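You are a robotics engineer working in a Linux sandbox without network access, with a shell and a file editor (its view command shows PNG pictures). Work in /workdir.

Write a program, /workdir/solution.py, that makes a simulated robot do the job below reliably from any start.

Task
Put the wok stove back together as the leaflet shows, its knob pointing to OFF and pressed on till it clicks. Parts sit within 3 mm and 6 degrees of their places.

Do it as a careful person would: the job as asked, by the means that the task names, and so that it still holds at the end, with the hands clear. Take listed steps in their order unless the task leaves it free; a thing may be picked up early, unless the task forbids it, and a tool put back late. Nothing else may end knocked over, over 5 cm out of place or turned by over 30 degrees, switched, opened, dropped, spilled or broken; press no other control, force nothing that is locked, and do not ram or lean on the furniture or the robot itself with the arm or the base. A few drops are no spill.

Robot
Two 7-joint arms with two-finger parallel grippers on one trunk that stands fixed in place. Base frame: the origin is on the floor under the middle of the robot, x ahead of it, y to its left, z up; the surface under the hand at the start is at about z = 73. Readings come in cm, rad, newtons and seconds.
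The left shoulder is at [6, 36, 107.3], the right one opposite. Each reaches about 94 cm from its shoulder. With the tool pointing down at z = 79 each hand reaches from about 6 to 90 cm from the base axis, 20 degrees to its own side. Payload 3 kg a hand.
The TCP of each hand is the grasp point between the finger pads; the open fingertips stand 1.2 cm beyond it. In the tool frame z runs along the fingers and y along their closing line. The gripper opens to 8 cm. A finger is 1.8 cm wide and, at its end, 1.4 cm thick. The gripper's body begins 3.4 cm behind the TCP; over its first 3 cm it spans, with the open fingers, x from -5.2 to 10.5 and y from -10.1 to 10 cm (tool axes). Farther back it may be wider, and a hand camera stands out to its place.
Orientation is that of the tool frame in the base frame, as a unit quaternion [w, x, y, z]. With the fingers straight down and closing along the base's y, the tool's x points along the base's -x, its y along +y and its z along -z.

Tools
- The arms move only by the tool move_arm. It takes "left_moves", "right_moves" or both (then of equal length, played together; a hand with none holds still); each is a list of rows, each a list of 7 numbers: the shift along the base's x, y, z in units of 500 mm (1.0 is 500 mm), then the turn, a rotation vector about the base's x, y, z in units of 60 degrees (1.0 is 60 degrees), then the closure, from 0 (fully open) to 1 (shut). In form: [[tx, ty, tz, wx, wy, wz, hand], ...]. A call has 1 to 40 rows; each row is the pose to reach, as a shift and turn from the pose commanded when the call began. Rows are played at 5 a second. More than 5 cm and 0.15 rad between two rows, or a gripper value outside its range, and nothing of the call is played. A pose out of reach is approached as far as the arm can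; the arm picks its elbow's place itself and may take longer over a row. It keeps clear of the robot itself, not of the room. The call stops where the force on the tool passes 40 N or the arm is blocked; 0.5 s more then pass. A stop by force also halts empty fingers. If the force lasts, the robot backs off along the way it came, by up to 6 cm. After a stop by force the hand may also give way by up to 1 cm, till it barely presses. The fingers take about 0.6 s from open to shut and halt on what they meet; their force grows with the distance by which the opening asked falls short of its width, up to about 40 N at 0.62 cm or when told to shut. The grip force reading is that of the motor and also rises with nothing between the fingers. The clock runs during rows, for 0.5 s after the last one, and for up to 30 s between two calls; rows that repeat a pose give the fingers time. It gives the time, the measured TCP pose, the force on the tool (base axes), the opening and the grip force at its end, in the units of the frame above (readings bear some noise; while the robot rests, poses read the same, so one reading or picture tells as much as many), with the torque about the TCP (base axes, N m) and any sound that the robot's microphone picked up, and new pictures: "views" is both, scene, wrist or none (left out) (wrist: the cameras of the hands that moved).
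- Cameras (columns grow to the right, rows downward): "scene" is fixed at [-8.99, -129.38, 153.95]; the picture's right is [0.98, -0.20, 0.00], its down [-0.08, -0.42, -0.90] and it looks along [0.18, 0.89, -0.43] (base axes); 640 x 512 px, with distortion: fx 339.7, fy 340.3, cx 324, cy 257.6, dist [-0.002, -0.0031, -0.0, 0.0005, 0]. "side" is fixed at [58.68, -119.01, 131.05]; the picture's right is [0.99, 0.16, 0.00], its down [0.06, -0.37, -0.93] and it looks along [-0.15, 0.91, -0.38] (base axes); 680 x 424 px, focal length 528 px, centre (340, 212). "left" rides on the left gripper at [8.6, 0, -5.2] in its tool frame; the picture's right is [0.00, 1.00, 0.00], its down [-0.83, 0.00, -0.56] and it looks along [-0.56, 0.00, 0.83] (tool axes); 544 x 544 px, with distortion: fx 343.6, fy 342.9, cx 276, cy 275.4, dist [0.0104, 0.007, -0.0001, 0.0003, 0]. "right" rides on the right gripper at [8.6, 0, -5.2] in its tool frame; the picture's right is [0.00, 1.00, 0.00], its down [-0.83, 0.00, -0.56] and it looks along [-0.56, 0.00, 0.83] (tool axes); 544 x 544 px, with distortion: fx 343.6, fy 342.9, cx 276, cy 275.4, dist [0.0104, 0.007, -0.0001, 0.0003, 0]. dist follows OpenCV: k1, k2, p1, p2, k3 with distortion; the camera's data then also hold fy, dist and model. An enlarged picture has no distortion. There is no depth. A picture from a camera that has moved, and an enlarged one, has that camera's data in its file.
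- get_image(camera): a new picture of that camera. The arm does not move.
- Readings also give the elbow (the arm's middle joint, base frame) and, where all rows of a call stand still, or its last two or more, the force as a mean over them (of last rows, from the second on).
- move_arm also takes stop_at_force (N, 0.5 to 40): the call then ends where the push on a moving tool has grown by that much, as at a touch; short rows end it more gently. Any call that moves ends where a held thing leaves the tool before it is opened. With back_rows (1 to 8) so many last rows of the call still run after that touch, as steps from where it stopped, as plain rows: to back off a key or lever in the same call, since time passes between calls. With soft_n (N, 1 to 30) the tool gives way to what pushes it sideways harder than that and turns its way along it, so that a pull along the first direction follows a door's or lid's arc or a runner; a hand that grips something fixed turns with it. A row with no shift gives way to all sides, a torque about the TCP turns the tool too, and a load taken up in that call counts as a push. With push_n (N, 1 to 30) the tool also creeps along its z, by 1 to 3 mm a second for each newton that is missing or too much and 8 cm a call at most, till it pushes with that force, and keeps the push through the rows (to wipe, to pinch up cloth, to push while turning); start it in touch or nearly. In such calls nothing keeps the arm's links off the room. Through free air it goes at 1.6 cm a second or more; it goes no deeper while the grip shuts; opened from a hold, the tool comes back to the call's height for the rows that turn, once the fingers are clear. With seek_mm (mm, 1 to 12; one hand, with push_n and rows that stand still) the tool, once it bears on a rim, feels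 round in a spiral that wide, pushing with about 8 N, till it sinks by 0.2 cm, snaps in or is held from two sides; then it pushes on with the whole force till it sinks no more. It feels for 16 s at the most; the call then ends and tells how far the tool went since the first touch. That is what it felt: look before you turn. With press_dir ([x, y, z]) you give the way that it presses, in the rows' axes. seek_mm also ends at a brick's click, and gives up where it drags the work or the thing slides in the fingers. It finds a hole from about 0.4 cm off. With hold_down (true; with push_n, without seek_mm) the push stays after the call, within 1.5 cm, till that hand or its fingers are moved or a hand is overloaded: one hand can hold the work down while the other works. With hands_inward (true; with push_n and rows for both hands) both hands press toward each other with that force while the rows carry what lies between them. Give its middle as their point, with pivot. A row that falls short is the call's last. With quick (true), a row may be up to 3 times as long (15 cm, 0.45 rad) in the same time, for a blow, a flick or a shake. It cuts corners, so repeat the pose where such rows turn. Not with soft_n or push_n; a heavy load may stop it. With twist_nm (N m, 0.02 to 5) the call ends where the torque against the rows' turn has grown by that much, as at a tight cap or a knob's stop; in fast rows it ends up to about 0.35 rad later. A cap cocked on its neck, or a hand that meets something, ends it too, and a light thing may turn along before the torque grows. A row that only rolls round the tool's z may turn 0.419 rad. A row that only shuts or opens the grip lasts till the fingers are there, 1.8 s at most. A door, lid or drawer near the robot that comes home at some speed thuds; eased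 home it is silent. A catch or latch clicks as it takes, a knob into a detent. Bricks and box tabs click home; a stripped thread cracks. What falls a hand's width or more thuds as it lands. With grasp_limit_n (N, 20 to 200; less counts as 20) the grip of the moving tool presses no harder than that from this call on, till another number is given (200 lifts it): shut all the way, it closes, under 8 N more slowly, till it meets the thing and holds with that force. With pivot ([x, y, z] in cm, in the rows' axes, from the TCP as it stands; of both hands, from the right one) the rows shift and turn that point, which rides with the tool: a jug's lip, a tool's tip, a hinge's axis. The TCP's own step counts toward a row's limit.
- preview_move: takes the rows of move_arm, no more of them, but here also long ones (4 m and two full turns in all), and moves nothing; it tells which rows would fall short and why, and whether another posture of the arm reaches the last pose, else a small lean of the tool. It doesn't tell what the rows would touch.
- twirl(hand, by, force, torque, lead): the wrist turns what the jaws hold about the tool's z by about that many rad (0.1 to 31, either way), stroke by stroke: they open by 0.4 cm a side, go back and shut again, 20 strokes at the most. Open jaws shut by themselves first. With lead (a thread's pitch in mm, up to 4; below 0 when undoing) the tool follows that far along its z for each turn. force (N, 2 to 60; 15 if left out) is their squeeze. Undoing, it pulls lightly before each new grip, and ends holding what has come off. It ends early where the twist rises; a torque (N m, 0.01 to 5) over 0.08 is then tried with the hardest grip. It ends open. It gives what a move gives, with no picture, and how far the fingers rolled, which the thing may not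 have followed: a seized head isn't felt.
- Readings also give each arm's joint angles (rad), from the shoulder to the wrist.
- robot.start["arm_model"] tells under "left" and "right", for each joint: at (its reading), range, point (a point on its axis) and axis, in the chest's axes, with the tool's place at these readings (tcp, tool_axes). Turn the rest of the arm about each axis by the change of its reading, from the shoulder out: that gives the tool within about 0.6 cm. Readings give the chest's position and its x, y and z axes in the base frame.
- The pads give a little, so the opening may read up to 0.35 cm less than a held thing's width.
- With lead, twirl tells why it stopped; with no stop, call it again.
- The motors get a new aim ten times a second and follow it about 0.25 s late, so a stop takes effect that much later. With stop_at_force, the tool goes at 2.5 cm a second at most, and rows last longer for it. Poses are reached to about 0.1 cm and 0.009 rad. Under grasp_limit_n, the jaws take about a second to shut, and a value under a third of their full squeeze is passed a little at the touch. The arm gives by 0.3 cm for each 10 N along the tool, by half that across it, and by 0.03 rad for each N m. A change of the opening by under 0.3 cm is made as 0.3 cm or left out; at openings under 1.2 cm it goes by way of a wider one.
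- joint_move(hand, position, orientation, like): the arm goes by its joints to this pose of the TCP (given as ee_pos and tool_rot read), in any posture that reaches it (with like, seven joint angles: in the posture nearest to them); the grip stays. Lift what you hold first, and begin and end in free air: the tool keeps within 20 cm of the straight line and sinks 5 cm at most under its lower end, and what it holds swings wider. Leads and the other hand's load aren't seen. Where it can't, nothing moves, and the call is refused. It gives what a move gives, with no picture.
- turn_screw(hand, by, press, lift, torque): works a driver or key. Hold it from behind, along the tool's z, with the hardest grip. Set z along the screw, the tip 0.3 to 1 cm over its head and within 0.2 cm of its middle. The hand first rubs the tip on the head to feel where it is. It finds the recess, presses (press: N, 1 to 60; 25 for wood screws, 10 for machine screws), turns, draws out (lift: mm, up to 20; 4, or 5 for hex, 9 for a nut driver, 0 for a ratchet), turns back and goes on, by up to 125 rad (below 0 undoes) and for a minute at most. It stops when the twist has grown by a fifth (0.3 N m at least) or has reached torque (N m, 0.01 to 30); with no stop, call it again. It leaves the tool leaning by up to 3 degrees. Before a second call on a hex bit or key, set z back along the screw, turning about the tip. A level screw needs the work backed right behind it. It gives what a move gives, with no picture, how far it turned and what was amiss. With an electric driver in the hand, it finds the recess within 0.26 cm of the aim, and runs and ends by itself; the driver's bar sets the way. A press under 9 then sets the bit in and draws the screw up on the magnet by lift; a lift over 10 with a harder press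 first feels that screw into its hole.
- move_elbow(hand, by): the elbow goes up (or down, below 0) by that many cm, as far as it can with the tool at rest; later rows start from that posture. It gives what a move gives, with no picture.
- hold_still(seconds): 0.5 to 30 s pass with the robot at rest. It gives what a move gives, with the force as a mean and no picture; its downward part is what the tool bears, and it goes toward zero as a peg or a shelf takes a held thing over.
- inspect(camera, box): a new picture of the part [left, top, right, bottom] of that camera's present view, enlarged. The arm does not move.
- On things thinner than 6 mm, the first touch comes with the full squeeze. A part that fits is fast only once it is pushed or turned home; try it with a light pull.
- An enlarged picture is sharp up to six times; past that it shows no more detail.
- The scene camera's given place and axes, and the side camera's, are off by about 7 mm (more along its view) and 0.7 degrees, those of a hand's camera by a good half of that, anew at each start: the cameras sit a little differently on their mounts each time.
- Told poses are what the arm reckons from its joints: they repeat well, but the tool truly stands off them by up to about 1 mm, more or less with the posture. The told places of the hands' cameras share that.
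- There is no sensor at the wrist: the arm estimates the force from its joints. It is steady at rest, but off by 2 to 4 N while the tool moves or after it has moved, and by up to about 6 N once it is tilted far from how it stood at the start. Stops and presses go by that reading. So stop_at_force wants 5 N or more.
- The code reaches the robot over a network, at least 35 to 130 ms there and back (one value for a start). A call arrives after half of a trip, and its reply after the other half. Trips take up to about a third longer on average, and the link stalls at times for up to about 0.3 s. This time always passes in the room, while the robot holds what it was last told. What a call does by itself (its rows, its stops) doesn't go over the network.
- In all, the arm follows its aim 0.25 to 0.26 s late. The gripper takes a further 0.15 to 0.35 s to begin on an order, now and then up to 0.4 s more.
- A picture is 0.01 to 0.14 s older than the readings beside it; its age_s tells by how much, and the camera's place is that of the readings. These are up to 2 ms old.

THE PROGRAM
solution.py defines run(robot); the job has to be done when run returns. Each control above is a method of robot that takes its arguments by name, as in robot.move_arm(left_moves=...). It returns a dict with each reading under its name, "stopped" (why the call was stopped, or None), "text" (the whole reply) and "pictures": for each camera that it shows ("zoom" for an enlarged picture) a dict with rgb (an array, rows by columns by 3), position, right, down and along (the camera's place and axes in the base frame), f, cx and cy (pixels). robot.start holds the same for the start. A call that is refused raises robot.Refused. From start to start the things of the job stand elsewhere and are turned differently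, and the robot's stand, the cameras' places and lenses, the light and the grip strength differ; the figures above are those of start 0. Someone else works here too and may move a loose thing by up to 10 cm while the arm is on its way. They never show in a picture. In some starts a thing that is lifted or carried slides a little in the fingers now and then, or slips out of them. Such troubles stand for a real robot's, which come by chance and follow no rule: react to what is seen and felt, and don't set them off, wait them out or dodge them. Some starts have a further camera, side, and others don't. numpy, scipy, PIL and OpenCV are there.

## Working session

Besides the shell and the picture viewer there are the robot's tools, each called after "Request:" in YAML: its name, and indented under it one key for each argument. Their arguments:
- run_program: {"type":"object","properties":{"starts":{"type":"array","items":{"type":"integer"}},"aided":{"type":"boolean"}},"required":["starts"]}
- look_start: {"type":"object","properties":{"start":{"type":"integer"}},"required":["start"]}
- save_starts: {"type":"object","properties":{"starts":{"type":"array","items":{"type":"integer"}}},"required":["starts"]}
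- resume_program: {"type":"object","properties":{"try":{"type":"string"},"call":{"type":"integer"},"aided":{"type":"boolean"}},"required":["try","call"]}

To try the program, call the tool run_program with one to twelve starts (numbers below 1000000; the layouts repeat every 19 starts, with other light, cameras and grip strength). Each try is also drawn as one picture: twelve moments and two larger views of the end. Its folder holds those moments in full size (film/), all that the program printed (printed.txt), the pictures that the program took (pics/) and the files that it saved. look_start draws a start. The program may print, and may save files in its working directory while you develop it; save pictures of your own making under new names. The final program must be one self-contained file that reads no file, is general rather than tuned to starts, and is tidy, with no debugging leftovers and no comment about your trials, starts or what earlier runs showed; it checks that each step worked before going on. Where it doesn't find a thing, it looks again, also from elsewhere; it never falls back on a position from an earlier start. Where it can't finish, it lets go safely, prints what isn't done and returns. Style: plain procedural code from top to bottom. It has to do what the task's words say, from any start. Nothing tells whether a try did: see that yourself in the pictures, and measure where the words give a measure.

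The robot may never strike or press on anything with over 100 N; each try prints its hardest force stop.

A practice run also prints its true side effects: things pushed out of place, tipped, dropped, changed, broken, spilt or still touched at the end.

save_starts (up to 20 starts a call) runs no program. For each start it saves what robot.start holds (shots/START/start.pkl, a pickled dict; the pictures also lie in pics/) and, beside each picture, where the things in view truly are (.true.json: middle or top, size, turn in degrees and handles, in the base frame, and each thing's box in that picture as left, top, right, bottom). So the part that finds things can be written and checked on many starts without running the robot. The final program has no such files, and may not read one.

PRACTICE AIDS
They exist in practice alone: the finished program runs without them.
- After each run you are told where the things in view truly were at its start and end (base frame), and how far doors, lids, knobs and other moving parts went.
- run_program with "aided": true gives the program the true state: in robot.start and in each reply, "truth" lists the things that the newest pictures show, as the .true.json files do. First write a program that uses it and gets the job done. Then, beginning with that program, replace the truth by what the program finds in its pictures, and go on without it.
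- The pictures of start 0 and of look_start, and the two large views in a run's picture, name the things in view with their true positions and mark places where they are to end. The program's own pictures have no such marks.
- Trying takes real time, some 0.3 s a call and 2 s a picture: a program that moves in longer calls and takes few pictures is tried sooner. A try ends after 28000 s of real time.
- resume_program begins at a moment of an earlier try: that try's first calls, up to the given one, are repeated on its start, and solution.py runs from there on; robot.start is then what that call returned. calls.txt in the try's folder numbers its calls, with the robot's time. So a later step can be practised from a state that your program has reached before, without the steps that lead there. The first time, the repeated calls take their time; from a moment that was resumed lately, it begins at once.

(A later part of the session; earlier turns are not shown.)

```bash
cd /workdir/dev/src; cat e_*.py f_*.py
```

```text
# ---------------------------------------------------------------- finding things

TABLE_GUESS = 73.0

# Points of the worktop to face, each with the hand's yaw and lean.
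STATIONS = [(66, -22, 0, -15), (66, 22, 0, -15), (64, -1, 0, -15), (48, -38, 0, -25), (48, 38, 0, -25),
            (42, 1, 0, -30), (80, -12, 170, -35), (80, 12, -170, -35), (72, -45, 60, -15), (72, 45, -60, -15)]

# Yaws and leans for seeing a point on the left from all round.
ALL_ROUND = [(35, -15), (-20, -15), (-90, -10), (-170, -30)]

# Views of the stove for checking a camera: yaw, lean and how far to aim beside its middle.
CHECK_VIEWS = [(0, -25, 0), (0, 25, 6), (65, 0, -7), (-65, 0, 7), (-160, -30, -6), (-110, -15, 0), (-35, 10, -6), (35, -10, 6)]


def pose_of(job, item):
    return job.stove @ item.seat if item.seated else item.pose


def scenery(job, without=None):
    """All that is known to stand about."""
    if job.stove is None:
        return []
    things = [thing(TABLE, raised(job.board, -BOARD_HEIGHT)), thing(BOARD, job.board), thing(STOVE, job.stove)]
    things += [thing(HOLDER, pose) for pose in job.holders] + job.giving_hand
    return things + [thing(item.kind.shape, pose_of(job, item)) for item in job.items
                     if pose_of(job, item) is not None and item is not without]


def screens(job, without=None):
    """The things that may hide a part."""
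    return scenery(job, without)[2:]


def level_at(job, x, y):
    on_board = depth_outside(BOARD, carry(inverse(job.board), [[x, y, job.board[2, 3] - 0.5]]))[0] < 0
    return job.board[2, 3] - (0 if on_board else BOARD_HEIGHT)


def go(job, arm, goal):
    """Takes a hand to a pose, once the other hand is out of its way. Tells whether it got there."""
    if clearance(hand_at(goal, arm.opening, arm.load), scenery(job)) < -0.3:
        return False
    standing = scenery(job) + ([] if job.board is None else [thing(BEHIND_BOARD, job.board)])
    for other in job.arms:
        if other is not arm and not other.load and np.linalg.norm((other.aim - rest_pose(other))[:3, 3]) > 1:
            if not travel(other, rest_pose(other), standing):
                unwind(other)
    if travel(arm, goal, standing):
        return True
    unwind(arm)
    return travel(arm, goal, standing)


def view_from(job, station):
    x, y, yaw, lean = station
    arm = next(arm for arm in job.arms if arm.side * y >= 0)
    if arm.asked < OPEN:
        grip(arm, OPEN)
    go(job, arm, viewpoint(arm, np.array([x, y, TABLE_GUESS]), 48, yaw, lean))
    return arm, look(arm)


def board_under(stove):
    return shift(*stove[:3, 3]) @ turn("z", heading_of(stove[:3, 0])) @ shift(-1.8, 0, -STOVE_HEIGHT)


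def locate_stove(job):
    for station in STATIONS:
        _, view = view_from(job, station)
        pose, score = find_stove(view, TABLE_GUESS + BOARD_HEIGHT + STOVE_HEIGHT)
        if score > 0.5:
            job.stove, job.board = pose, board_under(pose)
            return
    raise Stuck("the stove was not found")


def refit_stove(view, pose, others, half, turns=(-2, 0, 2), stiff=FREE):
    guess = best_of([sweep(view, STOVE, pose @ turn("z", degrees), half, others, 250) for degrees in turns])[0]
    return best_of([fit([view], STOVE, first, others, (0.4,) + COARSE, stiff) for first in (pose, guess)])


def solve_mount(sightings, stove):
    """The error of a camera's told pose, and the stove's pose, that agree with all its sightings."""
    marks = FITTINGS.edges[::25, 0]

    def unpack(values):
        return shift(*values[:3]) @ spin(values[3:6]), stove @ shift(*values[6:9]) @ spin(values[9:])

    def misfit(values):
        error, pose = unpack(values)
        terms = [0.6 * values[:3], 40 * values[3:6], 300 * pose[2, :2]]
        for told, seen in sightings:
            expected, found = carry(inverse(told @ error) @ pose, marks), carry(seen, marks)
            terms.append((expected[:, :2] * found[:, 2:] / expected[:, 2:] - found[:, :2]).ravel())
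        return np.concatenate(terms)

    return unpack(least_squares(misfit, np.zeros(12)).x)


def feel_plate(job, arm):
    """Pictures tell heights least well, so the shut fingertips touch the stove's plate lightly."""
    spot = job.stove @ shift(-8, 0, 1.2) @ DOWN
    grip(arm, 0)
    go(job, arm, raised(spot, 1.5))
    for _ in range(12):
        if not glide(arm, raised(arm.aim, -0.25), 0.1) or (arm.tool - arm.aim)[2, 3] > 0.2:
            break
    rise = (arm.tool - spot)[2, 3]
    glide(arm, raised(spot, 5))
    arm.mount_error = inverse(arm.mount) @ shift(0, 0, -rise) @ arm.mount @ arm.mount_error
    job.stove = raised(job.stove, rise)


def calibrate(job, arm):
    """Looks at the stove from several sides to learn how the camera really sits on the hand."""
    sightings = []
    facing = heading_of(job.stove[:3, 3] - arm.shoulder)
    for yaw, lean, aside in CHECK_VIEWS:
        yaw = facing + yaw * arm.side
        go(job, arm, viewpoint(arm, job.stove[:3, 3] + carry(turn("z", yaw), [0, aside, 0]), 31, yaw, lean))
        view = look(arm, thing(FITTINGS, job.stove, 3))
        pose, score = refit_stove(view, job.stove, [], 1.5 if sightings else 3.0)
        if score > 0.5:
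            sightings.append((view.camera @ inverse(arm.mount_error), view.to_camera @ pose))
            arm.mount_error, job.stove = solve_mount(sightings, job.stove)
        if len(sightings) == 5:
            feel_plate(job, arm)
            arm.stove, job.board = job.stove, board_under(job.stove)
            return
    raise Stuck(f"the {arm.hand} hand's camera could not be checked against the stove")


def refit_board(job, view):
    guess = sweep(view, BOARD, job.board, 4, screens(job), 200)[0]
    pose, score = fit([view], BOARD, guess, screens(job), (0.5, 0.4, 0.3, 0.2, 0.15), LEVEL)
    if score > 0.5:
        job.board = pose


def is_resting(job, item, pose):
    """Whether a part would touch something there, and not reach into anything but a holder."""
    part_there, standing = [thing(item.kind.shape, pose)], scenery(job, item)
    solid = [one for one in standing if one.shape is not HOLDER]
    return clearance(part_there, standing) < 0.5 and clearance(part_there, solid) > -0.5


def sight(job, arm, item, guess, resting=True):
    """Takes an enlarged picture round a guess. Gives the part's pose if it is seen to rest there."""
    view, others = look(arm, thing(item.kind.shape, guess, 2.0)), screens(job, item) + held_by(arm)
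    pose = measure(view, item.kind, guess, others, item.astray)
    if pose is None or tilt_of(pose) > 42 and not item.astray or share_in_sight(view, item.kind.shape, pose, others) < 0.4:
        return None
    return pose if not resting or is_resting(job, item, pose) else None


def seen_again(job, arm, item, resting=True):
    """Measures a part anew, or forgets it if it has left its place."""
    pose = sight(job, arm, item, item.pose, resting)
    if pose is None:
        forget(item)
    item.pose = pose
    return pose is not None


def confirm(job, arm, item, guess):
    """As `sight`, but from two places for a part that has gone astray or that may be a drawing on the leaflet."""
    pose = sight(job, arm, item, guess)
    if pose is None or carry(inverse(job.board), pose[:3, 3])[0] < 16 and (item.kind is SUPPORT or not item.astray):
        return pose
    glide(arm, shift(-3, -8 * arm.side, 0) @ arm.aim)
    again = sight(job, arm, item, pose)
    if item.kind is SUPPORT or again is None:
        return None
    middle = UP * height_of(item.kind.shape) / 2
    agree = np.linalg.norm(carry(again - pose, middle)) < 0.5 and abs(again[:3, 2] @ pose[:3, 2]) > 0.99
    return again if agree else None


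def hunt(job, arm, view, item):
    """Looks more closely at the likeliest places for a part in a wide view."""
    shape, others = item.kind.standing or item.kind.shape, screens(job)
    unexplained = without_edges_of(view, scenery(job)[1:])
    matches = scan(unexplained, shape, lambda x, y: level_at(job, x, y), heading_of(job.board[:3, 0]), others)
    free = [pose for pose, match in matches if match > 0.35 and clearance([thing(shape, pose)], others) > -0.8]
    for guess in free[:4]:
        item.pose = confirm(job, arm, item, guess)
        if item.pose is not None:
            if item.kind is SUPPORT and not item.astray:
                job.holders.append(item.pose)
            return


def likely_poses(job, view, shape, point):
    """How a round part may lie near a point, any way up, on the stove or beside it; best first."""
    standing = scenery(job)
    unexplained, guesses = without_edges_of(view, standing[1:]), []
    for x, y in np.mgrid[-12:13:8, -12:13:8].reshape(2, -1).T + point:
        beyond_stove = depth_outside(CASING, carry(inverse(job.stove), [[x, y, job.stove[2, 3] - 3]]))[0]
        levels = [level_at(job, x, y)] if beyond_stove > -4 else []
        levels += [job.stove[2, 3] + 0.5, job.stove[2, 3] + 3.5] if beyond_stove < 4 else []
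        guesses += [shift(x, y, z) @ pose for z in levels for pose in attitudes(shape)]
    matches = [sweep(unexplained, shape, guess, 4.1, samples=60) for guess in guesses if not is_edge_on(view, guess)]
    fits = [fit([view], shape, guess, screens(job), (0.5, 0.4) + COARSE) for guess, _ in ranked(matches)[:60]]
    return apart([(pose, score + sweep(unexplained, shape, pose, 0.1)[1]) for pose, score in fits if score > 0.35
                  and not is_edge_on(view, pose) and abs(clearance([thing(shape, pose)], standing)) < 1.8], 1.0)


def seek_fallen(job, item, x, y):
    """Looks from four sides for the room that a fallen support's dark body takes up near a point."""
    views = [view_from(job, (x, y, yaw * np.sign(y), lean))[1] for yaw, lean in ALL_ROUND]
    shape, reaches = SUPPORT.shape, (0.5, 0.4) + COARSE
    for other in job.items:
        if other.kind is SUPPORT and other.pose is not None and not other.seated:
            askew = [other.pose @ turn(axis, degrees) for axis in "xy" for degrees in (-8, 0, 8)]
            knocked, score = best_of(fit(views, shape, guess, screens(job, other), reaches) for guess in askew)
            if score > 0.5 and tilt_of(inverse(other.pose) @ knocked) > 3:
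                other.pose, other.astray = knocked, True
    corner, size = np.array([x - 20, y - 20, job.board[2, 3] - 2]), (80, 80, 40)
    cells = corner + 0.5 * (np.indices(size).reshape(3, -1).T + 0.5)
    known = [thing(FITTINGS, job.stove)] + [one for one in screens(job)[1:] if one.shape is not HOLDER]
    votes = np.stack([dark_votes(view, cells, thing(CASING, job.stove), known) for view in views], 1)
    for one in scenery(job):
        votes[depth_outside(one.shape, carry(inverse(one.pose), cells)) < 0] = -1
    guesses = filling_poses(views, votes.reshape(*size, -1), corner, 0.5)[:60]
    fits = ranked(fit(views, shape, guess, screens(job), reaches) for guess, _ in guesses)
    item.pose = next((pose for pose, score in fits if score > 0.56 and is_resting(job, item, pose)), None)


def rummage(job, item, x, y):
    """Seeks a part that has gone astray near a point, looking more closely at its likeliest poses."""
    if item.kind is SUPPORT:
        return seek_fallen(job, item, x, y)
    for yaw, lean in ALL_ROUND[::-2]:
        arm, view = view_from(job, (x, y, yaw * np.sign(y), lean))
        for guess, _ in likely_poses(job, view, item.kind.shape, (x, y))[:4]:
            item.pose = confirm(job, arm, item, guess)
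            if item.pose is not None:
                return


def survey(job, station):
    """Forgets the loose parts that have left their places in this view, and seeks the missing ones."""
    arm, view = view_from(job, station)
    refit_board(job, view)
    for item in job.items:
        shape, others = item.kind.standing or item.kind.shape, screens(job, item)
        if not item.seated and item.pose is not None and share_in_sight(view, shape, item.pose, others) == 1:
            if sweep(view, shape, item.pose, 0.5, others)[1] < 0.3:
                forget(item)
    missed = set()
    for item in job.items:
        if not item.seated and item.pose is None and item.kind.name not in missed:
            hunt(job, arm, view, item)
            if item.pose is None:
                missed.add(item.kind.name)


def forget(item):
    item.last_seen, item.pose = item.pose, None


def locate(job, item):
    """Looks from one station after another, nearest to the part's last place first."""
    x, y = item.last_seen[:2, 3]
    stations = sorted(STATIONS, key=lambda station: np.hypot(station[0] - x, station[1] - y))
    if item.astray and item.pose is None:
        rummage(job, item, x, y)
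    for station in stations:
        if item.pose is None:
            survey(job, station)
    for station in [(x, y)] + stations:
        if item.pose is None:
            item.astray = True
            rummage(job, item, *station[:2])
    if item.pose is None:
        raise Stuck(f"the {item.kind.name} was not found")


# ---------------------------------------------------------------- planning

APPROACH_SLACK = 1.3


def spun(place):
    return [place @ turn("z", degrees) for degrees in range(0, 360, 15)]


def alike(kind, place):
    """The poses of a part that do as well as this one."""
    return [place] if kind.keyed else spun(place)


def grasps(kind):
    """Each way to hold a part: its cost, the tool's pose on the part and the width held; best first."""
    ways = []
    for way in kind.holds:
        for lean in range(-50, 51, 10):
            reach_down = 1.2 * np.cos(np.radians(lean)) + 0.9 * abs(np.sin(np.radians(lean)))
            for rank, tips in enumerate(way.tips):
                cost = way.cost + rank + max(lean / 7, -lean / 10) * (2 if way.at[1] else 1)
                spot = way.side @ shift(*way.at, tips + reach_down)
                poses = [spot @ turn("z", degrees) @ turn("y", -lean) @ DOWN for degrees in way.turns]
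                ways += [SimpleNamespace(cost=cost, pose=pose, width=way.width) for pose in poses]
    return sorted(ways, key=lambda way: way.cost)


def strain(arm, pose, before):
    """What a pose costs the arm in reach, in the wrist's twist and in turning from the pose before."""
    reach = min(spare_reach(arm, pose), spare_reach(arm, raised(pose, 5)))
    yaw, sideways = yaw_of(arm, pose), max(tilt_of(pose @ DOWN) - 50, 0)
    if reach < 0.4 or sideways > 50 or abs(yaw - easiest_yaw(arm, pose)) > 160:
        return np.inf
    twist = abs(twist_of(arm, pose)) + 2.1 * sideways
    if twist > 150:
        return np.inf
    across = max(-arm.side * pose[1, 3] - 12, 0)
    turning = abs(yaw - yaw_of(arm, before))
    return max(3 - reach, 0) ** 2 + max(twist - 115, 0) / 20 + turning / 150 + across / 4 + sideways / 10


def backed_off(job, pose, distance):
    """A grasp's pose, backed off by the steepest way between the pads, or straight back from the other hand."""
    way = -pose[:3, 2] if job.giving_hand else unit(UP - pose[2, 1] * pose[:3, 1])
    return shift(*distance * way) @ pose


def crowding(job, item, pose, opening, least):
    """What a pose costs by being near other things or near a grasp that failed; nearer than `least` won't do."""
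    hand = hand_at(pose, opening) + hand_at(backed_off(job, pose, 2.5), opening)[1:]
    standing = scenery(job, item)
    if clearance(hand, standing) < least:
        return np.inf
    beside = clearance([thing(one.shape, raised(one.pose, 0.6), one.margin) for one in hand], standing)
    behind = clearance(hand, [thing(BEHIND_BOARD, job.board)])
    failures = sum(np.linalg.norm((pose - failed)[:3, 3]) < 1 and np.linalg.norm(rotation_of(pose @ inverse(failed))) < 0.3
                   for failed in item.failed_grasps)
    return 5 * max(0.8 - beside, 0) + 3 * max(1.5 - behind, 0) + 2.5 * failures


def best_pose(job, arm, item, places, grasp, opening, before, limit=np.inf, least=0.12):
    """The cheapest pose of the tool for a grasp on a part at any one of the places, with its cost."""
    poses = [place @ grasp for place in places]
    best = np.inf, None
    for cost, pose in sorted(((strain(arm, pose, before), pose) for pose in poses), key=lambda way: way[0]):
        if cost >= min(best[0], limit):
            break
        cost += crowding(job, item, pose, opening, least)
        if cost < best[0] - 0.05:
            best = cost, pose
    return best


def plan_move(job, item, stops):
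    """The best hand and grasp to take a part to some stops, each a choice of places; or None."""
    kind, best, limit = item.kind, None, 40.0
    for way in grasps(kind):
        if way.cost >= limit or gap_between(thing(PALM, way.pose), thing(kind.shape, np.eye(4))) < 0.4:
            continue
        for arm in (arm for arm in job.arms if not arm.load):
            cost, pick = best_pose(job, arm, item, alike(kind, item.pose), way.pose, way.width + APPROACH_SLACK,
                                   arm.aim, limit - way.cost)
            cost += way.cost
            for places in stops:
                if cost < limit:
                    cost += best_pose(job, arm, item, places, way.pose, way.width + kind.slack, pick, limit - cost)[0]
            if cost < limit:
                best, limit = SimpleNamespace(arm=arm, grasp=inverse(item.pose) @ pick, width=way.width, cost=cost), cost
    return best


def pose_for(job, arm, places, before):
    """The tool's pose that brings the held part to one of the places, or None."""
    load = arm.load
    opening = load.width + load.item.kind.slack
    return best_pose(job, arm, load.item, places, inverse(load.pose), opening, before, least=-0.15)[1]


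def free_places(job, item):
    """Places on the board with room for a part; roomy ones near where it was come first."""
    places = [job.board @ shift(x, y, 0) for x in range(-11, 11, 3) for y in range(-34, 35, 4)]
    rooms = [(place, clearance([thing(item.kind.shape, place)], screens(job, item))) for place in places]
    return [place for place, _ in ranked((place, min(room, 10) - 0.1 * np.linalg.norm((place - item.last_seen)[:2, 3]))
                                         for place, room in rooms if room > 0.7)]
```

```bash
cd /workdir/dev/src; cat g_*.py; cat ../t41.py ../t43.py ../supdrop.py
```

```text
# ---------------------------------------------------------------- handling the parts

def take_hold(job, item, stops):
    """Closes in on a part, measuring it anew on the way, and grips it. Gives the arm that holds it, or None."""
    for distance in (11, 4):
        plan = plan_move(job, item, stops) or plan_move(job, item, [])
        if plan is None:
            forget(item)
            return None
        arm = plan.arm
        grip(arm, plan.width + APPROACH_SLACK if distance < 5 else OPEN)
        planned = item.pose @ plan.grasp
        if not (go(job, arm, within_reach(arm, backed_off(job, planned, distance), 0.4)) and seen_again(job, arm, item)):
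            item.failed_grasps.append(planned)
            return None
    if tilt_of(plan.grasp @ inverse(planned) @ item.pose) > 12:
        return None
    goal = item.pose @ plan.grasp
    near = backed_off(job, goal, 3)
    glide(arm, near, 1)
    glide(arm, goal, 0.4, stop_at_force=14)
    if np.linalg.norm((arm.tool - goal)[:3, 3]) < 0.35:
        grip(arm, 0)
        if abs(arm.opening - plan.width) < 0.45:
            if item.kind.reversible and plan.grasp[2, 2] > 0:
                item.pose = item.pose @ overturned(item.kind.shape)
            arm.load = SimpleNamespace(item=item, pose=inverse(arm.tool) @ item.pose, width=plan.width)
            forget(item)
            return arm
        grip(arm, plan.width + APPROACH_SLACK)
    glide(arm, near, 1)
    item.failed_grasps.append(goal)
    return None


def pick_up(job, item, stops):
    arm = take_hold(job, item, stops)
    if arm:
        glide(arm, raised(arm.aim, 2.5), 0.6)
    return arm


def measure_load(arm):
    """Measures how the part sits in the fingers."""
    kind, guess = arm.load.item.kind, arm.tool @ arm.load.pose
    pose = measure_held(look(arm, thing(kind.shape, guess, 1.8)), kind, guess, arm.tool)
    if pose is not None:
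        arm.load.pose = inverse(arm.tool) @ pose


def measure_stove(job, arm):
    """Measures the stove in the same camera and posture as the held part, so that their errors cancel."""
    stove, score = refit_stove(look(arm), arm.stove, screens(job)[1:] + held_by(arm), 0.6, (0,), SLIDING)
    job.stove = stove if score > 0.5 else arm.stove


def steer(arm, goal):
    """Brings the held part's foot to its goal more exactly than the joints' friction would."""
    foot = arm.load.pose[:3, 3]
    glide(arm, goal, 0.5)
    for _ in range(4):
        miss = (carry(goal, foot) - carry(arm.tool, foot)) * [1, 1, 0]
        if np.linalg.norm(miss) < 0.02:
            break
        play(arm, [shift(*0.6 * miss) @ arm.aim] * 2)


def beside(arm, pose):
    """A support's dark foot and the hole for it show well only side by side."""
    return shift(*2.8 * pose[:3, 1] * np.sign(pose[:3, 1] @ (arm.shoulder - pose[:3, 3]))) @ pose


def hover(job, arm, slot):
    """Holds the part over its seat, or another slot, till it is measured to be in line. Gives the tool's goal."""
    item, kind = arm.load.item, arm.load.item.kind
    for looks in range(6):
        place = job.stove @ raised(item.seat, kind.glides) if slot is None else slot
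        if not kind.keyed:
            place = place @ turn("z", heading_of((inverse(place) @ arm.tool @ arm.load.pose)[:3, 0]))
        goal = pose_for(job, arm, alike(kind, place), arm.aim)
        if goal is None:
            return None
        over = raised(beside(arm, goal) if kind is SUPPORT else goal, kind.entry + (1.0 if looks else 2.0))
        if looks and np.linalg.norm((over - arm.tool)[:3, 3]) < 0.5 and tilt_of(inverse(over) @ arm.tool) < 3:
            return goal
        if not (go(job, arm, raised(over, 0.5)) and glide(arm, over)):
            return None
        measure_load(arm)
        if slot is None:
            measure_stove(job, arm)
    return None


def press(arm, goal, force):
    """Pushes down ever harder, keeping the tool over its goal, till something snaps in or the push is firm."""
    for _ in range(25):
        aside = ((goal - arm.tool)[:3, 3] + 0.01 * arm.force) * [1, 1, 0]
        step = np.clip(0.015 * (force + 1 - arm.force[2]), 0.08, 0.25)
        free = play(arm, [shift(*0.6 * aside - step * UP) @ arm.aim] * 2)
        if not free or arm.snapped or arm.force[2] > force or (goal - arm.tool)[2, 3] > 0.35:
            break
    glide(arm, raised(goal, (arm.tool - goal)[2, 3]))


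def lower(arm, goal):
    """Lowers the held part into a seat. Gives how far short of it the part stopped."""
    kind = arm.load.item.kind
    arm.snapped = False
    steer(arm, raised(goal, kind.entry + 0.25))
    glide(arm, raised(arm.aim, -kind.entry - 0.35), 0.15, stop_at_force=10)
    if (arm.tool - goal)[2, 3] > 0.8 * kind.entry:
        play(arm, [arm.aim] * 5, push_n=12, seek_mm=3, press_dir=[0, 0, -1])
    short = (arm.tool - goal)[2, 3]
    if short < 0.8 * kind.entry and (short > 0.12 or kind.tight):
        press(arm, goal, kind.tight or 15)
    return (arm.tool - goal)[2, 3]


def let_go(arm):
    load, arm.load = arm.load, None
    grip(arm, load.width + load.item.kind.slack)
    load.item.pose = arm.tool @ load.pose
    glide(arm, raised(arm.aim, 4), 0.8)
    grip(arm, OPEN)
    glide(arm, raised(arm.aim, 3))


def put_down(job, arm, slot=None):
    """Sets the held part into its seat, or another slot, and lets go. Tells whether it went in."""
    entry = arm.load.item.kind.entry
    for _ in range(4):
        goal = hover(job, arm, slot)
        if goal is None:
            break
        if lower(arm, goal) < max(0.2, entry - 1.0):
            let_go(arm)
            return True
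        glide(arm, raised(goal, entry + 1.0), 0.5)
    return False


def stand_on_board(job, arm, attitude):
    """Sets the held part down on a free place of the board, if the hand can. Tells whether it could."""
    for place in free_places(job, arm.load.item):
        goal = pose_for(job, arm, spun(place @ attitude), arm.aim)
        if goal is not None and go(job, arm, raised(goal, 3)):
            glide(arm, raised(goal, -2.0), 0.2, stop_at_force=8)
            let_go(arm)
            return True
    return False


def hand_over(job, giver, stops):
    """Holds out a part's top side for the other hand to take. Gives the arm that holds it in the end."""
    item = giver.load.item
    place = shift(58, 0, job.stove[2, 3] + 21) @ turn("x", (45 if item.kind is SUPPORT else 90) * giver.side)
    goal = pose_for(job, giver, spun(place), giver.aim)
    if goal is None or not go(job, giver, goal):
        return giver
    measure_load(giver)
    job.giving_hand = hand_at(giver.tool, giver.opening)
    item.pose = giver.tool @ giver.load.pose
    taker = take_hold(job, item, stops)
    item.pose, job.giving_hand = None, []
    if taker is None:
        return giver
    giver.load = None
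    grip(giver, giver.opening + 1.5)
    glide(giver, giver.aim @ shift(0, 0, -10), 1)
    measure_load(taker)
    return taker


def free_holders(job, item):
    """The empty holders, either way round, nearest to a support's last place first."""
    solid = [one for one in screens(job) if one.shape is not HOLDER]
    holders = [holder for holder in job.holders if clearance([thing(SUPPORT.shape, holder)], solid) > 0.3]
    holders.sort(key=lambda holder: np.linalg.norm((holder - item.last_seen)[:2, 3]))
    return [holder @ turn("z", degrees) for degrees in (0, 180) for holder in holders]


def set_aside(job, arm):
    """Puts the held part where it can be taken anew: a support into a holder, else upright on the board if it can."""
    item = arm.load.item
    if item.kind is SUPPORT and any(put_down(job, arm, slot) for slot in free_holders(job, item)):
        return
    if not stand_on_board(job, arm, np.eye(4)):
        arm = hand_over(job, arm, [spun(place) for place in free_places(job, item)[:1]])
        lying = [raised(turn("x", degrees), 0.5) for degrees in (90, -90)]
        attitudes = [np.eye(4)] + (lying if item.kind is SUPPORT else [overturned(item.kind.shape)])
        if not any(stand_on_board(job, arm, attitude) for attitude in attitudes):
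            raise Stuck(f"there is no way to set the {item.kind.name} down")


def drag_poses(job, arm, track):
    """The tool's poses that take the held support's foot along a track, turning with the arm; or None."""
    best, limit = None, np.inf
    for degrees in range(0, 360, 10):
        places = [point @ turn("z", degrees + heading_of(point[:3, 3] - arm.shoulder)) for point in track]
        costs, poses = zip(*[best_pose(job, arm, arm.load.item, [place], inverse(arm.load.pose), 1.0, arm.aim, least=0)
                             for place in places])
        if sum(costs) < limit:
            best, limit = poses, sum(costs)
    return best


def drag_track(job, item, height):
    """Places at some height in a part's hole, from where it is to the stove's left, away from the leaflet."""
    along, start = job.stove[:3, :3] @ [0.08, 1, 0], item.pose[:3, 3] + height * UP
    return [shift(*start + far * along) for far in np.linspace(0, 26 - carry(inverse(job.stove), start)[1], 12)]


def hook_and_drag(job, arm, item):
    """Lowers the held support's foot into a part's hole and pulls the part along."""
    for looks in range(6):
        poses = drag_poses(job, arm, drag_track(job, item, 1.4))
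        if poses is None:
            return
        if looks:
            steer(arm, raised(poses[0], 1.7))
            glide(arm, raised(arm.aim, -1.7), 0.15, stop_at_force=7)
            if (arm.tool - poses[0])[2, 3] < 0.4:
                glide(arm, poses[-1], 0.5, stop_at_force=12)
                item.pose = shift(*(arm.tool @ arm.load.pose)[:2, 3], item.pose[2, 3])
                glide(arm, raised(arm.aim, 3), 0.4)
                return
            glide(arm, raised(poses[0], 2.5), 0.5)
        if not go(job, arm, raised(beside(arm, poses[0]), 2.5)):
            return
        measure_load(arm)
        if not seen_again(job, arm, item):
            return


def drag_out(job, item):
    """Gets a part out from behind the stove, where no hand can take it, with a support for a hook."""
    if clearance([thing(item.kind.shape, place) for place in drag_track(job, item, 0)], screens(job, item)) < 0.3:
        raise Stuck(f"the {item.kind.name} can neither be reached nor dragged out")
    hook = next(other for other in job.items if other.kind is SUPPORT)
    locate(job, hook)
    arm = pick_up(job, hook, [spun(place) for place in drag_track(job, item, 0.9)[::11]])
    if arm is not None:
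        hook_and_drag(job, arm, item)
        set_aside(job, arm)


def make_room(job, item):
    """For a part that no hand can take: takes its like instead, clears the way to it, drags it out or looks again."""
    for other in [one for one in job.items if one is not item and not one.seated and one.pose is not None]:
        without = SimpleNamespace(**{**vars(job), "items": [one for one in job.items if one is not other]})
        if other.kind is item.kind and plan_move(job, other, []):
            item.pose, item.astray, other.pose, other.astray = other.pose, other.astray, item.pose, item.astray
            return
        near = np.linalg.norm((other.pose - item.pose)[:3, 3]) < 16
        if near and other.kind is not SUPPORT and plan_move(without, item, []):
            arm = pick_up(job, other, [])
            return arm and set_aside(job, arm)
    x, y, _ = carry(inverse(job.stove), item.pose[:3, 3])
    if item.kind is CROWN and x > 12 and abs(y) < 22:
        drag_out(job, item)
    else:
        forget(item)


def is_seated(job, item, limit=0.28):
    off = inverse(job.stove @ item.seat) @ item.pose
    turned = abs(heading_of(off[:3, 0])) if item.kind.keyed else 0
    return np.linalg.norm(off[:3, 3]) < limit and tilt_of(off) < 4 and turned < 4


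def press_with_tips(arm, item):
    """Presses a part home with the shut fingers, from where the hand stands over it."""
    grip(arm, 0)
    top = item.pose[2, 3] + height_of(item.kind.shape)
    glide(arm, raised(arm.aim, top + 1.8 - arm.aim[2, 3]), 1)
    glide(arm, raised(arm.aim, -1.0), 0.15, stop_at_force=8)
    press(arm, arm.tool, 35)
    glide(arm, raised(arm.aim, 5))
    grip(arm, OPEN)


def nudge_poses(rim, lean):
    """Poses in which a flat side of the shut fingers touches a point of a rim; the rim's x points outward."""
    by_edge = [rim @ turn("y", -lean) @ shift(0.9, 0, 0.6) @ turn("z", degrees) for degrees in (0, 180)]
    by_back = [rim @ turn("x", side * lean) @ shift(1.45, 0, 0.6) @ turn("z", degrees)
               for side in (1, -1) for degrees in (90, -90)]
    return [pose @ DOWN for pose in by_edge + by_back]


def nudge(job, item):
    """Pushes a ring that lies off its seat to the middle; straight, or else along the gap between two supports."""
    shape, off = item.kind.shape, carry(inverse(job.stove), item.pose[:3, 3])[:2]
    for heading, lean, arm in product((heading_of(off), 90 * round(heading_of(off) / 90)), range(0, 41, 10), job.arms):
        rim = arm.stove @ item.seat @ turn("z", heading) @ shift(radius_of(shape) - 0.08, 0, height_of(shape))
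        goal = best_pose(job, arm, item, nudge_poses(rim, lean), np.eye(4), 0, arm.aim)[1]
        if goal is not None:
            outside = shift(*(np.linalg.norm(off) + 0.4) * rim[:3, 0]) @ goal
            grip(arm, 0)
            if go(job, arm, raised(outside, 3)):
                if glide(arm, outside, 0.4, stop_at_force=8):
                    glide(arm, goal, 0.1, stop_at_force=8)
                glide(arm, raised(outside, (arm.aim - outside)[2, 3]), 0.2)
                glide(arm, raised(outside, 7), 1)
            grip(arm, OPEN)
            return


def check_rings(job):
    """The rings sit loosely on shallow steps and may shift. Tells whether the upper one sits well in the end.

    It is pushed back if it can be, else it is to be put on anew unless the crown is in the fingers' way.
    """
    arm = job.arms[0]
    for item in [item for item in job.items if item.seated and item.kind in (FLAME_RING, RING_CAP)][-1:]:
        seat = job.stove @ item.seat
        for yaw, limit in (0, 0.18), (30, 0.18), (-30, 0.22), (0, 0.28):
            go(job, arm, viewpoint(arm, seat[:3, 3], 24, yaw, 5))
            measure_stove(job, arm)
            item.pose = sight(job, arm, item, job.stove @ item.seat, resting=False)
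            if item.pose is not None and is_seated(job, item, limit):
                return True
            if item.pose is not None and np.linalg.norm((item.pose - seat)[:3, 3]) < 1.5 and limit < 0.28:
                nudge(job, item)
        if not any(other.seated and other.kind is CROWN for other in job.items):
            item.seated, item.astray, item.last_seen = False, True, seat
        return False
    return True


def try_to_install(job, item):
    """One go at taking a part to its seat; what comes of it is checked in a picture."""
    for other in job.items:
        if other is item or other.astray:
            locate(job, other)
    if plan_move(job, item, []) is None:
        return make_room(job, item)
    stops = [alike(item.kind, job.stove @ raised(item.seat, item.kind.glides))]
    arm = pick_up(job, item, stops)
    if arm is None:
        return
    held_low_down = item.kind is SUPPORT and inverse(arm.load.pose)[2, 3] < 5.5
    if held_low_down:
        arm = hand_over(job, arm, stops)
    pointer_unseen = item.kind is KNOB and tilt_of(item.last_seen) > 45
    if pointer_unseen or not put_down(job, arm):
        set_aside(job, arm)
        return check_rings(job)
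    item.pose = job.stove @ item.seat if item.kind is SUPPORT else raised(item.pose, -item.kind.glides)
    item.astray = False
    if item.kind is KNOB and not arm.snapped:
        press_with_tips(arm, item)
    if seen_again(job, arm, item, resting=False):
        item.seated = is_seated(job, item) and (arm.snapped or item.kind is not KNOB)
    else:
        item.astray = True


def assemble(job):
    while not all(item.seated for item in job.items):
        item = next(item for item in job.items if not item.seated)
        if item.tries == 12:
            raise Stuck(f"the {item.kind.name} could not be brought into its seat")
        item.tries += 1
        with suppress(Dropped):
            try_to_install(job, item)
        if item.seated and item.kind is CENTRE_CAP:
            check_rings(job)
    if not check_rings(job):
        raise Stuck("the ring cap has shifted on its seat")


def stand_clear(job):
    """Lowers whatever is still held till it rests, lets go of it and takes both hands away."""
    for arm in job.arms:
        if arm.load:
            with suppress(Dropped):
                glide(arm, raised(arm.aim, -40), 0.3, stop_at_force=8)
                let_go(arm)
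    for arm in job.arms:
        go(job, arm, rest_pose(arm))


def run(robot):
    items = [SimpleNamespace(kind=kind, seat=seat, pose=None, last_seen=shift(66, 0, TABLE_GUESS),
                             seated=False, astray=False, tries=0, failed_grasps=[])
             for kind in LEAFLET_ORDER for seat in kind.seats]
    job = SimpleNamespace(arms=[make_arm(robot, hand) for hand in ("right", "left")],
                          stove=None, board=None, holders=[], giving_hand=[], items=items)
    try:
        locate_stove(job)
        for arm, station in zip(job.arms, STATIONS):
            calibrate(job, arm)
            survey(job, station)
        assemble(job)
    except (Stuck, robot.Refused) as trouble:
        left_over = ", ".join(item.kind.name for item in items if not item.seated)
        print(f"Not done: {trouble}. Still to go on: {left_over or 'nothing else'}.")
    stand_clear(job)
from sim import *
def cases():
    for d in sorted(glob.glob('../runs/05[023]*')):
        known=[]
        for k in range(1,5):
            fs=sorted(glob.glob(d+'/*fall%d.pkl'%k))
            if fs: yield int(d.split('start')[1]),k,fs,known
    for d in sorted(glob.glob('../runs/05[4-9]*')):
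        fs=sorted(glob.glob(d+'/*wide_wok*.pkl'))
        for k in range(0,min(len(fs),20),4): yield int(d.split('start')[1]),d[8:11]+'/%d'%(k//4),fs[k:k+4],[]
real=sol.ranked
for s,k,fs,known in cases():
    if len(sys.argv)>1 and not any(a in '%s %s'%(s,k) for a in sys.argv[1:]): continue
    ws=[load(f) for f in fs]; w=ws[0]
    job=fake_job(s%19); job.stove,job.board=w.stove,w.board
    for it in job.items[:6]: it.seated=True
    job.holders=[o.pose for o in w.others if o.shape is HOLDER]
    sup=[o.pose for o in w.others if o.shape is SUPPORT.shape and o.pose[2,3]>0]+known
    item=job.items[6]; item.pose=None; item.astray=True
    for it,p in zip(job.items[7:10],sup+[None]*3): it.pose=p
    job.items[10].pose=[o.pose for o in w.others if o.shape is KNOB.shape][0]
    it_=iter(ws); sol.view_from=lambda j,st:(None,next(it_).view)
    last=[]
    def rk(r): last[:]=list(r); return real(last)
    sol.ranked=rk
    t=time.time(); seek_fallen(job,item,*w.station[:2]); sc=[r[1] for r in last]
    print(s,k,'%.0fs'%(time.time()-t),None if item.pose is None else '%s t%.0f'%(carry(item.pose,[-1.2,0,4.6]).round(1),tilt_of(item.pose)),'best %.2f at'%max(sc),[i for i,v in enumerate(sc) if v>max(sc)-0.03][:6],flush=True)
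    if item.pose is not None: known.append(item.pose)
# cache: per case, per-view ratio grid, hidden mask, explained mask, solid mask, truth
from sim import *
TR={(109,1):(61.9,22.4,74.7),(126,1):(58.5,17.4,78.9),(126,2):(66.6,15.5,74.8),(126,3):(57.3,33.5,79.1),(126,4):(58.3,23.4,78.8),(104,1):(68.7,27.2,74.8),(104,2):(56.7,33.7,76.6),(104,3):(58.6,23.2,78.3),
(110,1):(64.8,12.7,78.5),(110,3):(58.6,28.9,78.8),(110,4):(60.1,17,76.2),(110,2):(64.9,14.2,78.4),(115,1):(63.6,22.4,78.7),(119,1):(67.1,21.2,79.1),(119,2):(82.3,12.6,85.9),(119,3):(65.5,29.7,75.5),(128,1):(73,18.8,74.6),(128,2):(68.2,24.1,74.5),(128,3):(58.7,15.8,78.7),(128,4):(41.4,9.1,73.3)}
src=open('t41.py').read(); exec(src[src.index('def cases'):src.index('real=')])
out=[]; rng=np.random.default_rng(0)
F={(r[0],r[1]):r[5][0] for r in pickle.load(open('fallen.pkl','rb'))}
for s,k,fs,known in cases():
    c=TR.get((s,k),(60,26.1,75.9) if isinstance(k,str) else None)
    if c is None: continue
    ws=[load(f) for f in fs]; w=ws[0]; views=[x.view for x in ws]
    things=[o for o in w.others if o.pose[2,3]>0]+[thing(SUPPORT.shape,p) for p in known]
    if s==109:
        for o in things:
            if o.shape is SUPPORT.shape and abs(o.pose[1,3]-23)<1: o.pose=fit(views,o.shape,o.pose@turn('x',8),[p for p in things[2:] if p is not o],(0.5,0.4)+COARSE)[0]
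    key=(s,k) if not isinstance(k,str) else '054'
    if key not in F:
        g=[shift(*c)@spin(r)@shift(1.2,0,-4.6) for r in Rotation.random(1500,0).as_rotvec()]
        g=[p for p in g if abs(clearance([thing(SUPPORT.shape,p)],things[1:2]))<0.8]
        F[key]=best_of(fit(views,SUPPORT.shape,p,things[2:],(0.7,0.5,0.4)+COARSE) for p in g[:250])[0]
    T,sc=fit(views,SUPPORT.shape,F[key],things[2:]); print(s,k,round(sc,2),carry(T,[-1.2,0,4.6]),flush=True); known.append(T)
    x,y=w.station[:2]; corner,size=np.array([x-20,y-20,w.board[2,3]-2]),(80,80,40); cells=corner+0.5*(np.indices(size).reshape(3,-1).T+0.5)
    R=[];H=[];X=[]
    for v in views:
        l=v.image.max(2); eye=v.camera[:3,3]; px=project(v,cells); ok=in_picture(v,px); r=np.ones(len(cells),'f2'); cc,rr=px[ok].round().astype(int).T; r[ok]=l[rr,cc]/np.median(l)
        hid=~ok
        for o in [thing(CASING,w.stove)]+v.in_front+[o for o in things if o.shape is HOLDER]: hid|=hidden_by(o,cells,eye)
        ex=np.zeros(len(cells),bool); d=np.flatnonzero(r<0.8)
        for o in [thing(FITTINGS,w.stove)]+[o for o in things[3:] if o.shape is not HOLDER]: ex[d]|=hidden_by(thing(o.shape,o.pose,0.25),2*cells[d]-eye,eye)
        R.append(r);H.append(hid);X.append(ex)
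    S=np.min([depth_outside(o.shape,carry(inverse(o.pose),cells)) for o in things],0)<0
    out.append(dict(name=(s,k),fs=fs,R=np.stack(R,1).reshape(*size,4),H=np.stack(H,1).reshape(*size,4),X=np.stack(X,1).reshape(*size,4),S=S.reshape(size),T=T,corner=corner,eyes=np.array([v.camera[:3,3] for v in views]),things=[(n,o.pose) for o in things for n,sh in SHAPES.items() if sh is o.shape]))
pickle.dump(out,open('/tmp/fall_cache.pkl','wb'))
DBG.dropped=set()
COLLECT=False
@_wrap('travel')
def _(old,arm,goal,standing):
    global play
    if not arm.load or arm.load.item.kind is not SUPPORT or not DBG.job.items[5].seated or len(DBG.dropped)>=4 or id(arm.load.item) in DBG.dropped or arm.load.item.astray or DBG.job.giving_hand or np.linalg.norm((goal-arm.aim)[:2,3])<8: return old(arm,goal,standing)
    item=arm.load.item; DBG.dropped.add(id(item))
    rng=DBG.rng=getattr(DBG,'rng',None) or np.random.default_rng(int(1e5*DBG.job.stove[0,3])%10000)
    real=play; got=[]
    play=lambda a,p,**k: (got or got.extend(p),True)[1]
    aim=arm.aim; old(arm,goal,standing); play=real; arm.aim=aim
    far=np.cumsum([np.linalg.norm((p-q)[:3,3]) for p,q in zip(got,[arm.aim]+got)]); want=rng.uniform(min(14,far[-1]),min(far[-1],45))
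    k=max(int(np.argmin(abs(far-want)))-2,0); got=got[:k+5]
    if k>12: play(arm,got[:k-5]); got=got[k-5:]; k=5
    rows=[[*(p-arm.aim)[:3,3]/50,*rotation_of(p@inverse(arm.aim))/np.radians(60),1 if i<k else 1-(arm.load.width+.5)/8] for i,p in enumerate(got)]
    r=arm.robot.move_arm(**{arm.hand+'_moves':np.array(rows).tolist()}); arm.tool=tool_pose(r,arm.hand); arm.aim=arm.tool if r['stopped'] else got[-1]; arm.load=None
    grip(arm,0); item.pose,item.last_seen,item.astray=None,got[min(k+3,len(got)-1)],True
    _say('DROPPED on purpose',item.kind.name,item.last_seen[:3,3])
    if COLLECT:
        job=DBG.job; x,y=item.last_seen[:2,3]; side=1 if y>0 else -1
        for st in (x,y,-20*side,-15),(x,y,-90*side,-10),(x,y,-170*side,-30),(x,y,35*side,-15):
            a,view=view_from(job,st); _keep(view,'fall%d'%len(DBG.dropped),None,None,scenery(job),station=st,stove=job.stove,board=job.board)
        item.seated,item.astray,item.seat=True,False,shift(0,0,-300)
        if len(DBG.dropped)==4: raise Stuck('test')
    raise Dropped
```

```bash
cd /workdir/dev; cat sim.py util.py | head -80; ls -la /tmp/fall_cache.pkl; cat t36.py | head -60
```

```text
from util import *
KINDS={k.name:k for k in LEAFLET_ORDER}
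def truth(s): return json.load(open('/workdir/shots/%d/pics/000_scene.true.json'%(s%19)))['things']
class R: pass
def fake_job(s):
    r=R(); r.start=pickle.load(open('/workdir/shots/%d/start.pkl'%s,'rb'))
    T=truth(s); st=[t for t in T if t['name']=='wok stove'][0]
    stove=shift(st['centre'][0]+1.2,st['centre'][1],81.2)
    items=[]; holders=[]
    for kind in LEAFLET_ORDER:
        ts=[t for t in T if t['name']==kind.name]
        for seat,t in zip(kind.seats,ts):
            c=np.array(t['centre']); h=kind.shape.edges[:,0,2].max()
            P=shift(c[0]+(1.2 if kind is SUPPORT else 0),c[1],c[2]-h/2)
            if t['tilt']>2:
                b=board_under(stove); d=c-b[:3,3]
                ax=np.array([0,np.sign(d[0]),0]) if abs(d[0])-17>abs(d[1])-40 else np.array([-np.sign(d[1]),0,0])
                P=spin_at(c,np.radians(t['tilt'])*ax)@P
            if kind is KNOB: P=P@turn('z',t['yaw']+180)
            if kind is SUPPORT: holders.append(P)
            items.append(SimpleNamespace(kind=kind,seat=seat,pose=P,seated=False,astray=False,last_seen=P,failed_grasps=[]))
    return SimpleNamespace(arms=[make_arm(r,h) for h in('right','left')],stove=stove,board=board_under(stove),holders=holders,giving_hand=[],items=items)
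if __name__=='__main__':
    for s in range(19):
        print(s,' | '.join('%s %s%s'%(t['name'].replace('wok ','').replace('burner ','')[:6],','.join('%.0f'%v for v in t['centre'][:2]),' t%d'%t['tilt'] if t['tilt'] else '') for t in truth(s) if 'leaf' not in t['name'] and 'tray' not in t['name'] and 'board' not in t['name']))
import sys,pickle,json,glob,time; sys.path.insert(0,'/workdir/dev')
import numpy as np, cv2
from sol import *
import sol
np.set_printoptions(precision=2,suppress=True,linewidth=150)
def undist(p):
    if 'dist' not in p: return p
    K=np.array([[p['f'],0,p['cx']-.5],[0,p.get('fy',p['f']),p['cy']-.5],[0,0,1]]); K2=K.copy(); K2[1,1]=p['f']
    q={k:v for k,v in p.items() if k not in('dist','fy')}; q['rgb']=cv2.undistort(p['rgb'],K,np.array(p['dist']),None,K2); return q
MOUNT=shift(8.6,0,-5.2); MOUNT[:3,:3]=np.array([[0,1,0],[-0.8266,0,-0.5628],[-0.5628,0,0.8266]]).T
def mkview(p,err=np.eye(4),opening=8):
    c=told_camera(p); return make_view(undist(p),c@err,[thing(fingers(opening),c@inverse(MOUNT),0.3)])
def calmat(f):
    p=pickle.load(open(f,'rb')); return shift(p['tx'],p['ty'],p['tz'])@spin([-p['rx'],-p['ry'],-p['rz']])
def draw(view,items,others=(),gain=1.4,scale=1):
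    im=cv2.resize((255*(view.rgb/255.)**(1/gain)).astype(np.uint8),None,fx=scale,fy=scale,interpolation=cv2.INTER_CUBIC)
    for shape,pose in items:
        for u in project(view,visible_edges(view,shape,pose,others)[0]):
            u=(u+.5)*scale-.5; cv2.circle(im,(int(u[0]*16),int(u[1]*16)),12,(0,255,0),-1,cv2.LINE_AA,4)
    return np.ascontiguousarray(im[::-1,::-1])
def sheet(ims,cols,out='/tmp/a.png',size=500,labels=None):
    ims=[cv2.resize(i,(size,size),interpolation=cv2.INTER_AREA) for i in ims]
    for i,l in zip(ims,labels or []): cv2.putText(i,l,(3,14),0,0.45,(255,255,0),1,cv2.LINE_AA)
    while len(ims)%cols: ims.append(np.zeros_like(ims[0]))
    cv2.imwrite(out,np.vstack([np.hstack(ims[k:k+cols]) for k in range(0,len(ims),cols)])[...,::-1])
SHAPES={k:v for k,v in vars(sol).items() if k.isupper() and hasattr(v,'edges')}; SHAPES.update({k.name:k.shape for k in LEAFLET_ORDER})
KINDS={k.name:k for k in LEAFLET_ORDER}
def load(f):
    w=SimpleNamespace(**pickle.load(open(f,'rb'))); w.file=f
    w.picture['rgb']=cv2.imdecode(w.picture['png'],1)
    w.view=make_view(w.picture,w.camera,[thing(fingers(round(w.opening,1)),w.tool,0.15)])
    w.others=[thing(SHAPES[n],p,m) for n,p,m in w.others if n in SHAPES]
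    return w
-rw-r--r-- 1 agent agent 108878716 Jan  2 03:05 /tmp/fall_cache.pkl
from util import *
def dark_votes(job, view, points):
    """What a view tells of each point: 1 if it is dark with no known thing to explain it, -2 if light, else 0."""
    light, eye = view.image.max(2), view.camera[:3, 3]
    pixels = project(view, points)
    seen = np.flatnonzero(in_picture(view, pixels))
    votes = np.zeros(len(points))
    votes[seen] = np.where(light[tuple(pixels[seen].round().astype(int).T[::-1])] < 0.76 * np.median(light), 1, -2)
    votes[hidden_by(thing(CASING, job.stove), points, eye)] = 0
    for one in [thing(FITTINGS, job.stove), *job.screens[1:], *view.in_front]:
        if one.shape is not HOLDER:
            dark = np.flatnonzero(votes > 0)
            votes[dark[hidden_by(thing(one.shape, one.pose, 0.25), 2 * points[dark] - eye, eye)]] = 0
    return votes

def lying_poses(job, views, point):
    """How a dark support may lie near a point, by the room that is dark in all the views; best first."""
    shape, chance = SUPPORT.shape, np.random.default_rng(0)
    corner, size = np.array([point[0] - 20, point[1] - 20, job.board[2, 3] - 2]), (80, 80, 40)
    cells = corner + 0.5 * (np.indices(size).reshape(3, -1).T + 0.5)
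    votes = sum(dark_votes(job, view, cells) for view in views).clip(-1, None)
    votes[np.min([depth_outside(one.shape, carry(inverse(one.pose), cells)) for one in job.scenery], 0) < 0] = -3
    body = np.mgrid[-3.6:1.5:0.8, 0:1, 0.5:9:0.9].reshape(3, -1).T
    body = body[depth_outside(shape, body) < -0.15]
    middle = body.mean(0)
    places = cells[chance.choice(np.argsort(-votes)[:max((votes >= 3).sum(),1)], 4000)]
    turns = Rotation.random(len(places), 0)
    best = np.full(len(places), -np.inf)
    for step in np.geomspace(2, 0.15, 60):
        tried = places + chance.normal(0, 0.6 * step, places.shape)
        turned = Rotation.from_rotvec(chance.normal(0, 0.2 * step, places.shape)) * turns
        index = ((tried[:, None] + (body - middle) @ turned.inv().as_matrix() - corner) / 0.5).astype(int)
        score = votes[np.ravel_multi_index(index.T, size, mode="clip")].mean(0)
        better = score >= best
        places[better], best[better] = tried[better], score[better]
        turns[better] = turned[better]
    guesses = [(shift(*place) @ spin(vector) @ shift(*-middle), score) for place, vector, score in zip(places, turns.as_rotvec(), best)]
    guesses = apart(ranked(guesses)[:1500], 0.5)[:60]
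    out=[]
    for guess, share in guesses:
        pose, score = fit(views, shape, guess, job.screens, (0.5, 0.4) + COARSE)
        out.append((pose, score, share, clearance([thing(shape, pose)], job.scenery)))
    return sorted(out,key=lambda r:-r[1]-0.15*r[2])
if __name__=='__main__':
    ims=[];labs=[]
    for d in sorted(glob.glob('../runs/05[023]*')):
        known=[]
        for k in range(1,5):
            fs=sorted(glob.glob(d+'/*fall%d.pkl'%k))
            if not fs: continue
            ws=[load(f) for f in fs]; w=ws[0]
            job=SimpleNamespace(stove=w.stove,board=w.board,scenery=w.others+known,screens=w.others[2:]+known)
            t=time.time(); r=lying_poses(job,[x.view for x in ws[:4]],w.station[:2])
            print(d[-3:],k,'%.0fs'%(time.time()-t),' | '.join('%s t%.0f %.2f %.1f c%.1f'%(carry(p,[-1.2,0,4.6]).round(1),tilt_of(p),s,sh,c) for p,s,sh,c in r[:3]),flush=True)
            ims.append(draw(ws[1].view,[(SUPPORT.shape,r[0][0])],job.screens)[120:460,100:440].copy()); labs.append(d[-3:]+' %d'%k)
            known.append(thing(SUPPORT.shape,r[0][0]))
    sheet(ims,7,size=280,labels=labs)
```

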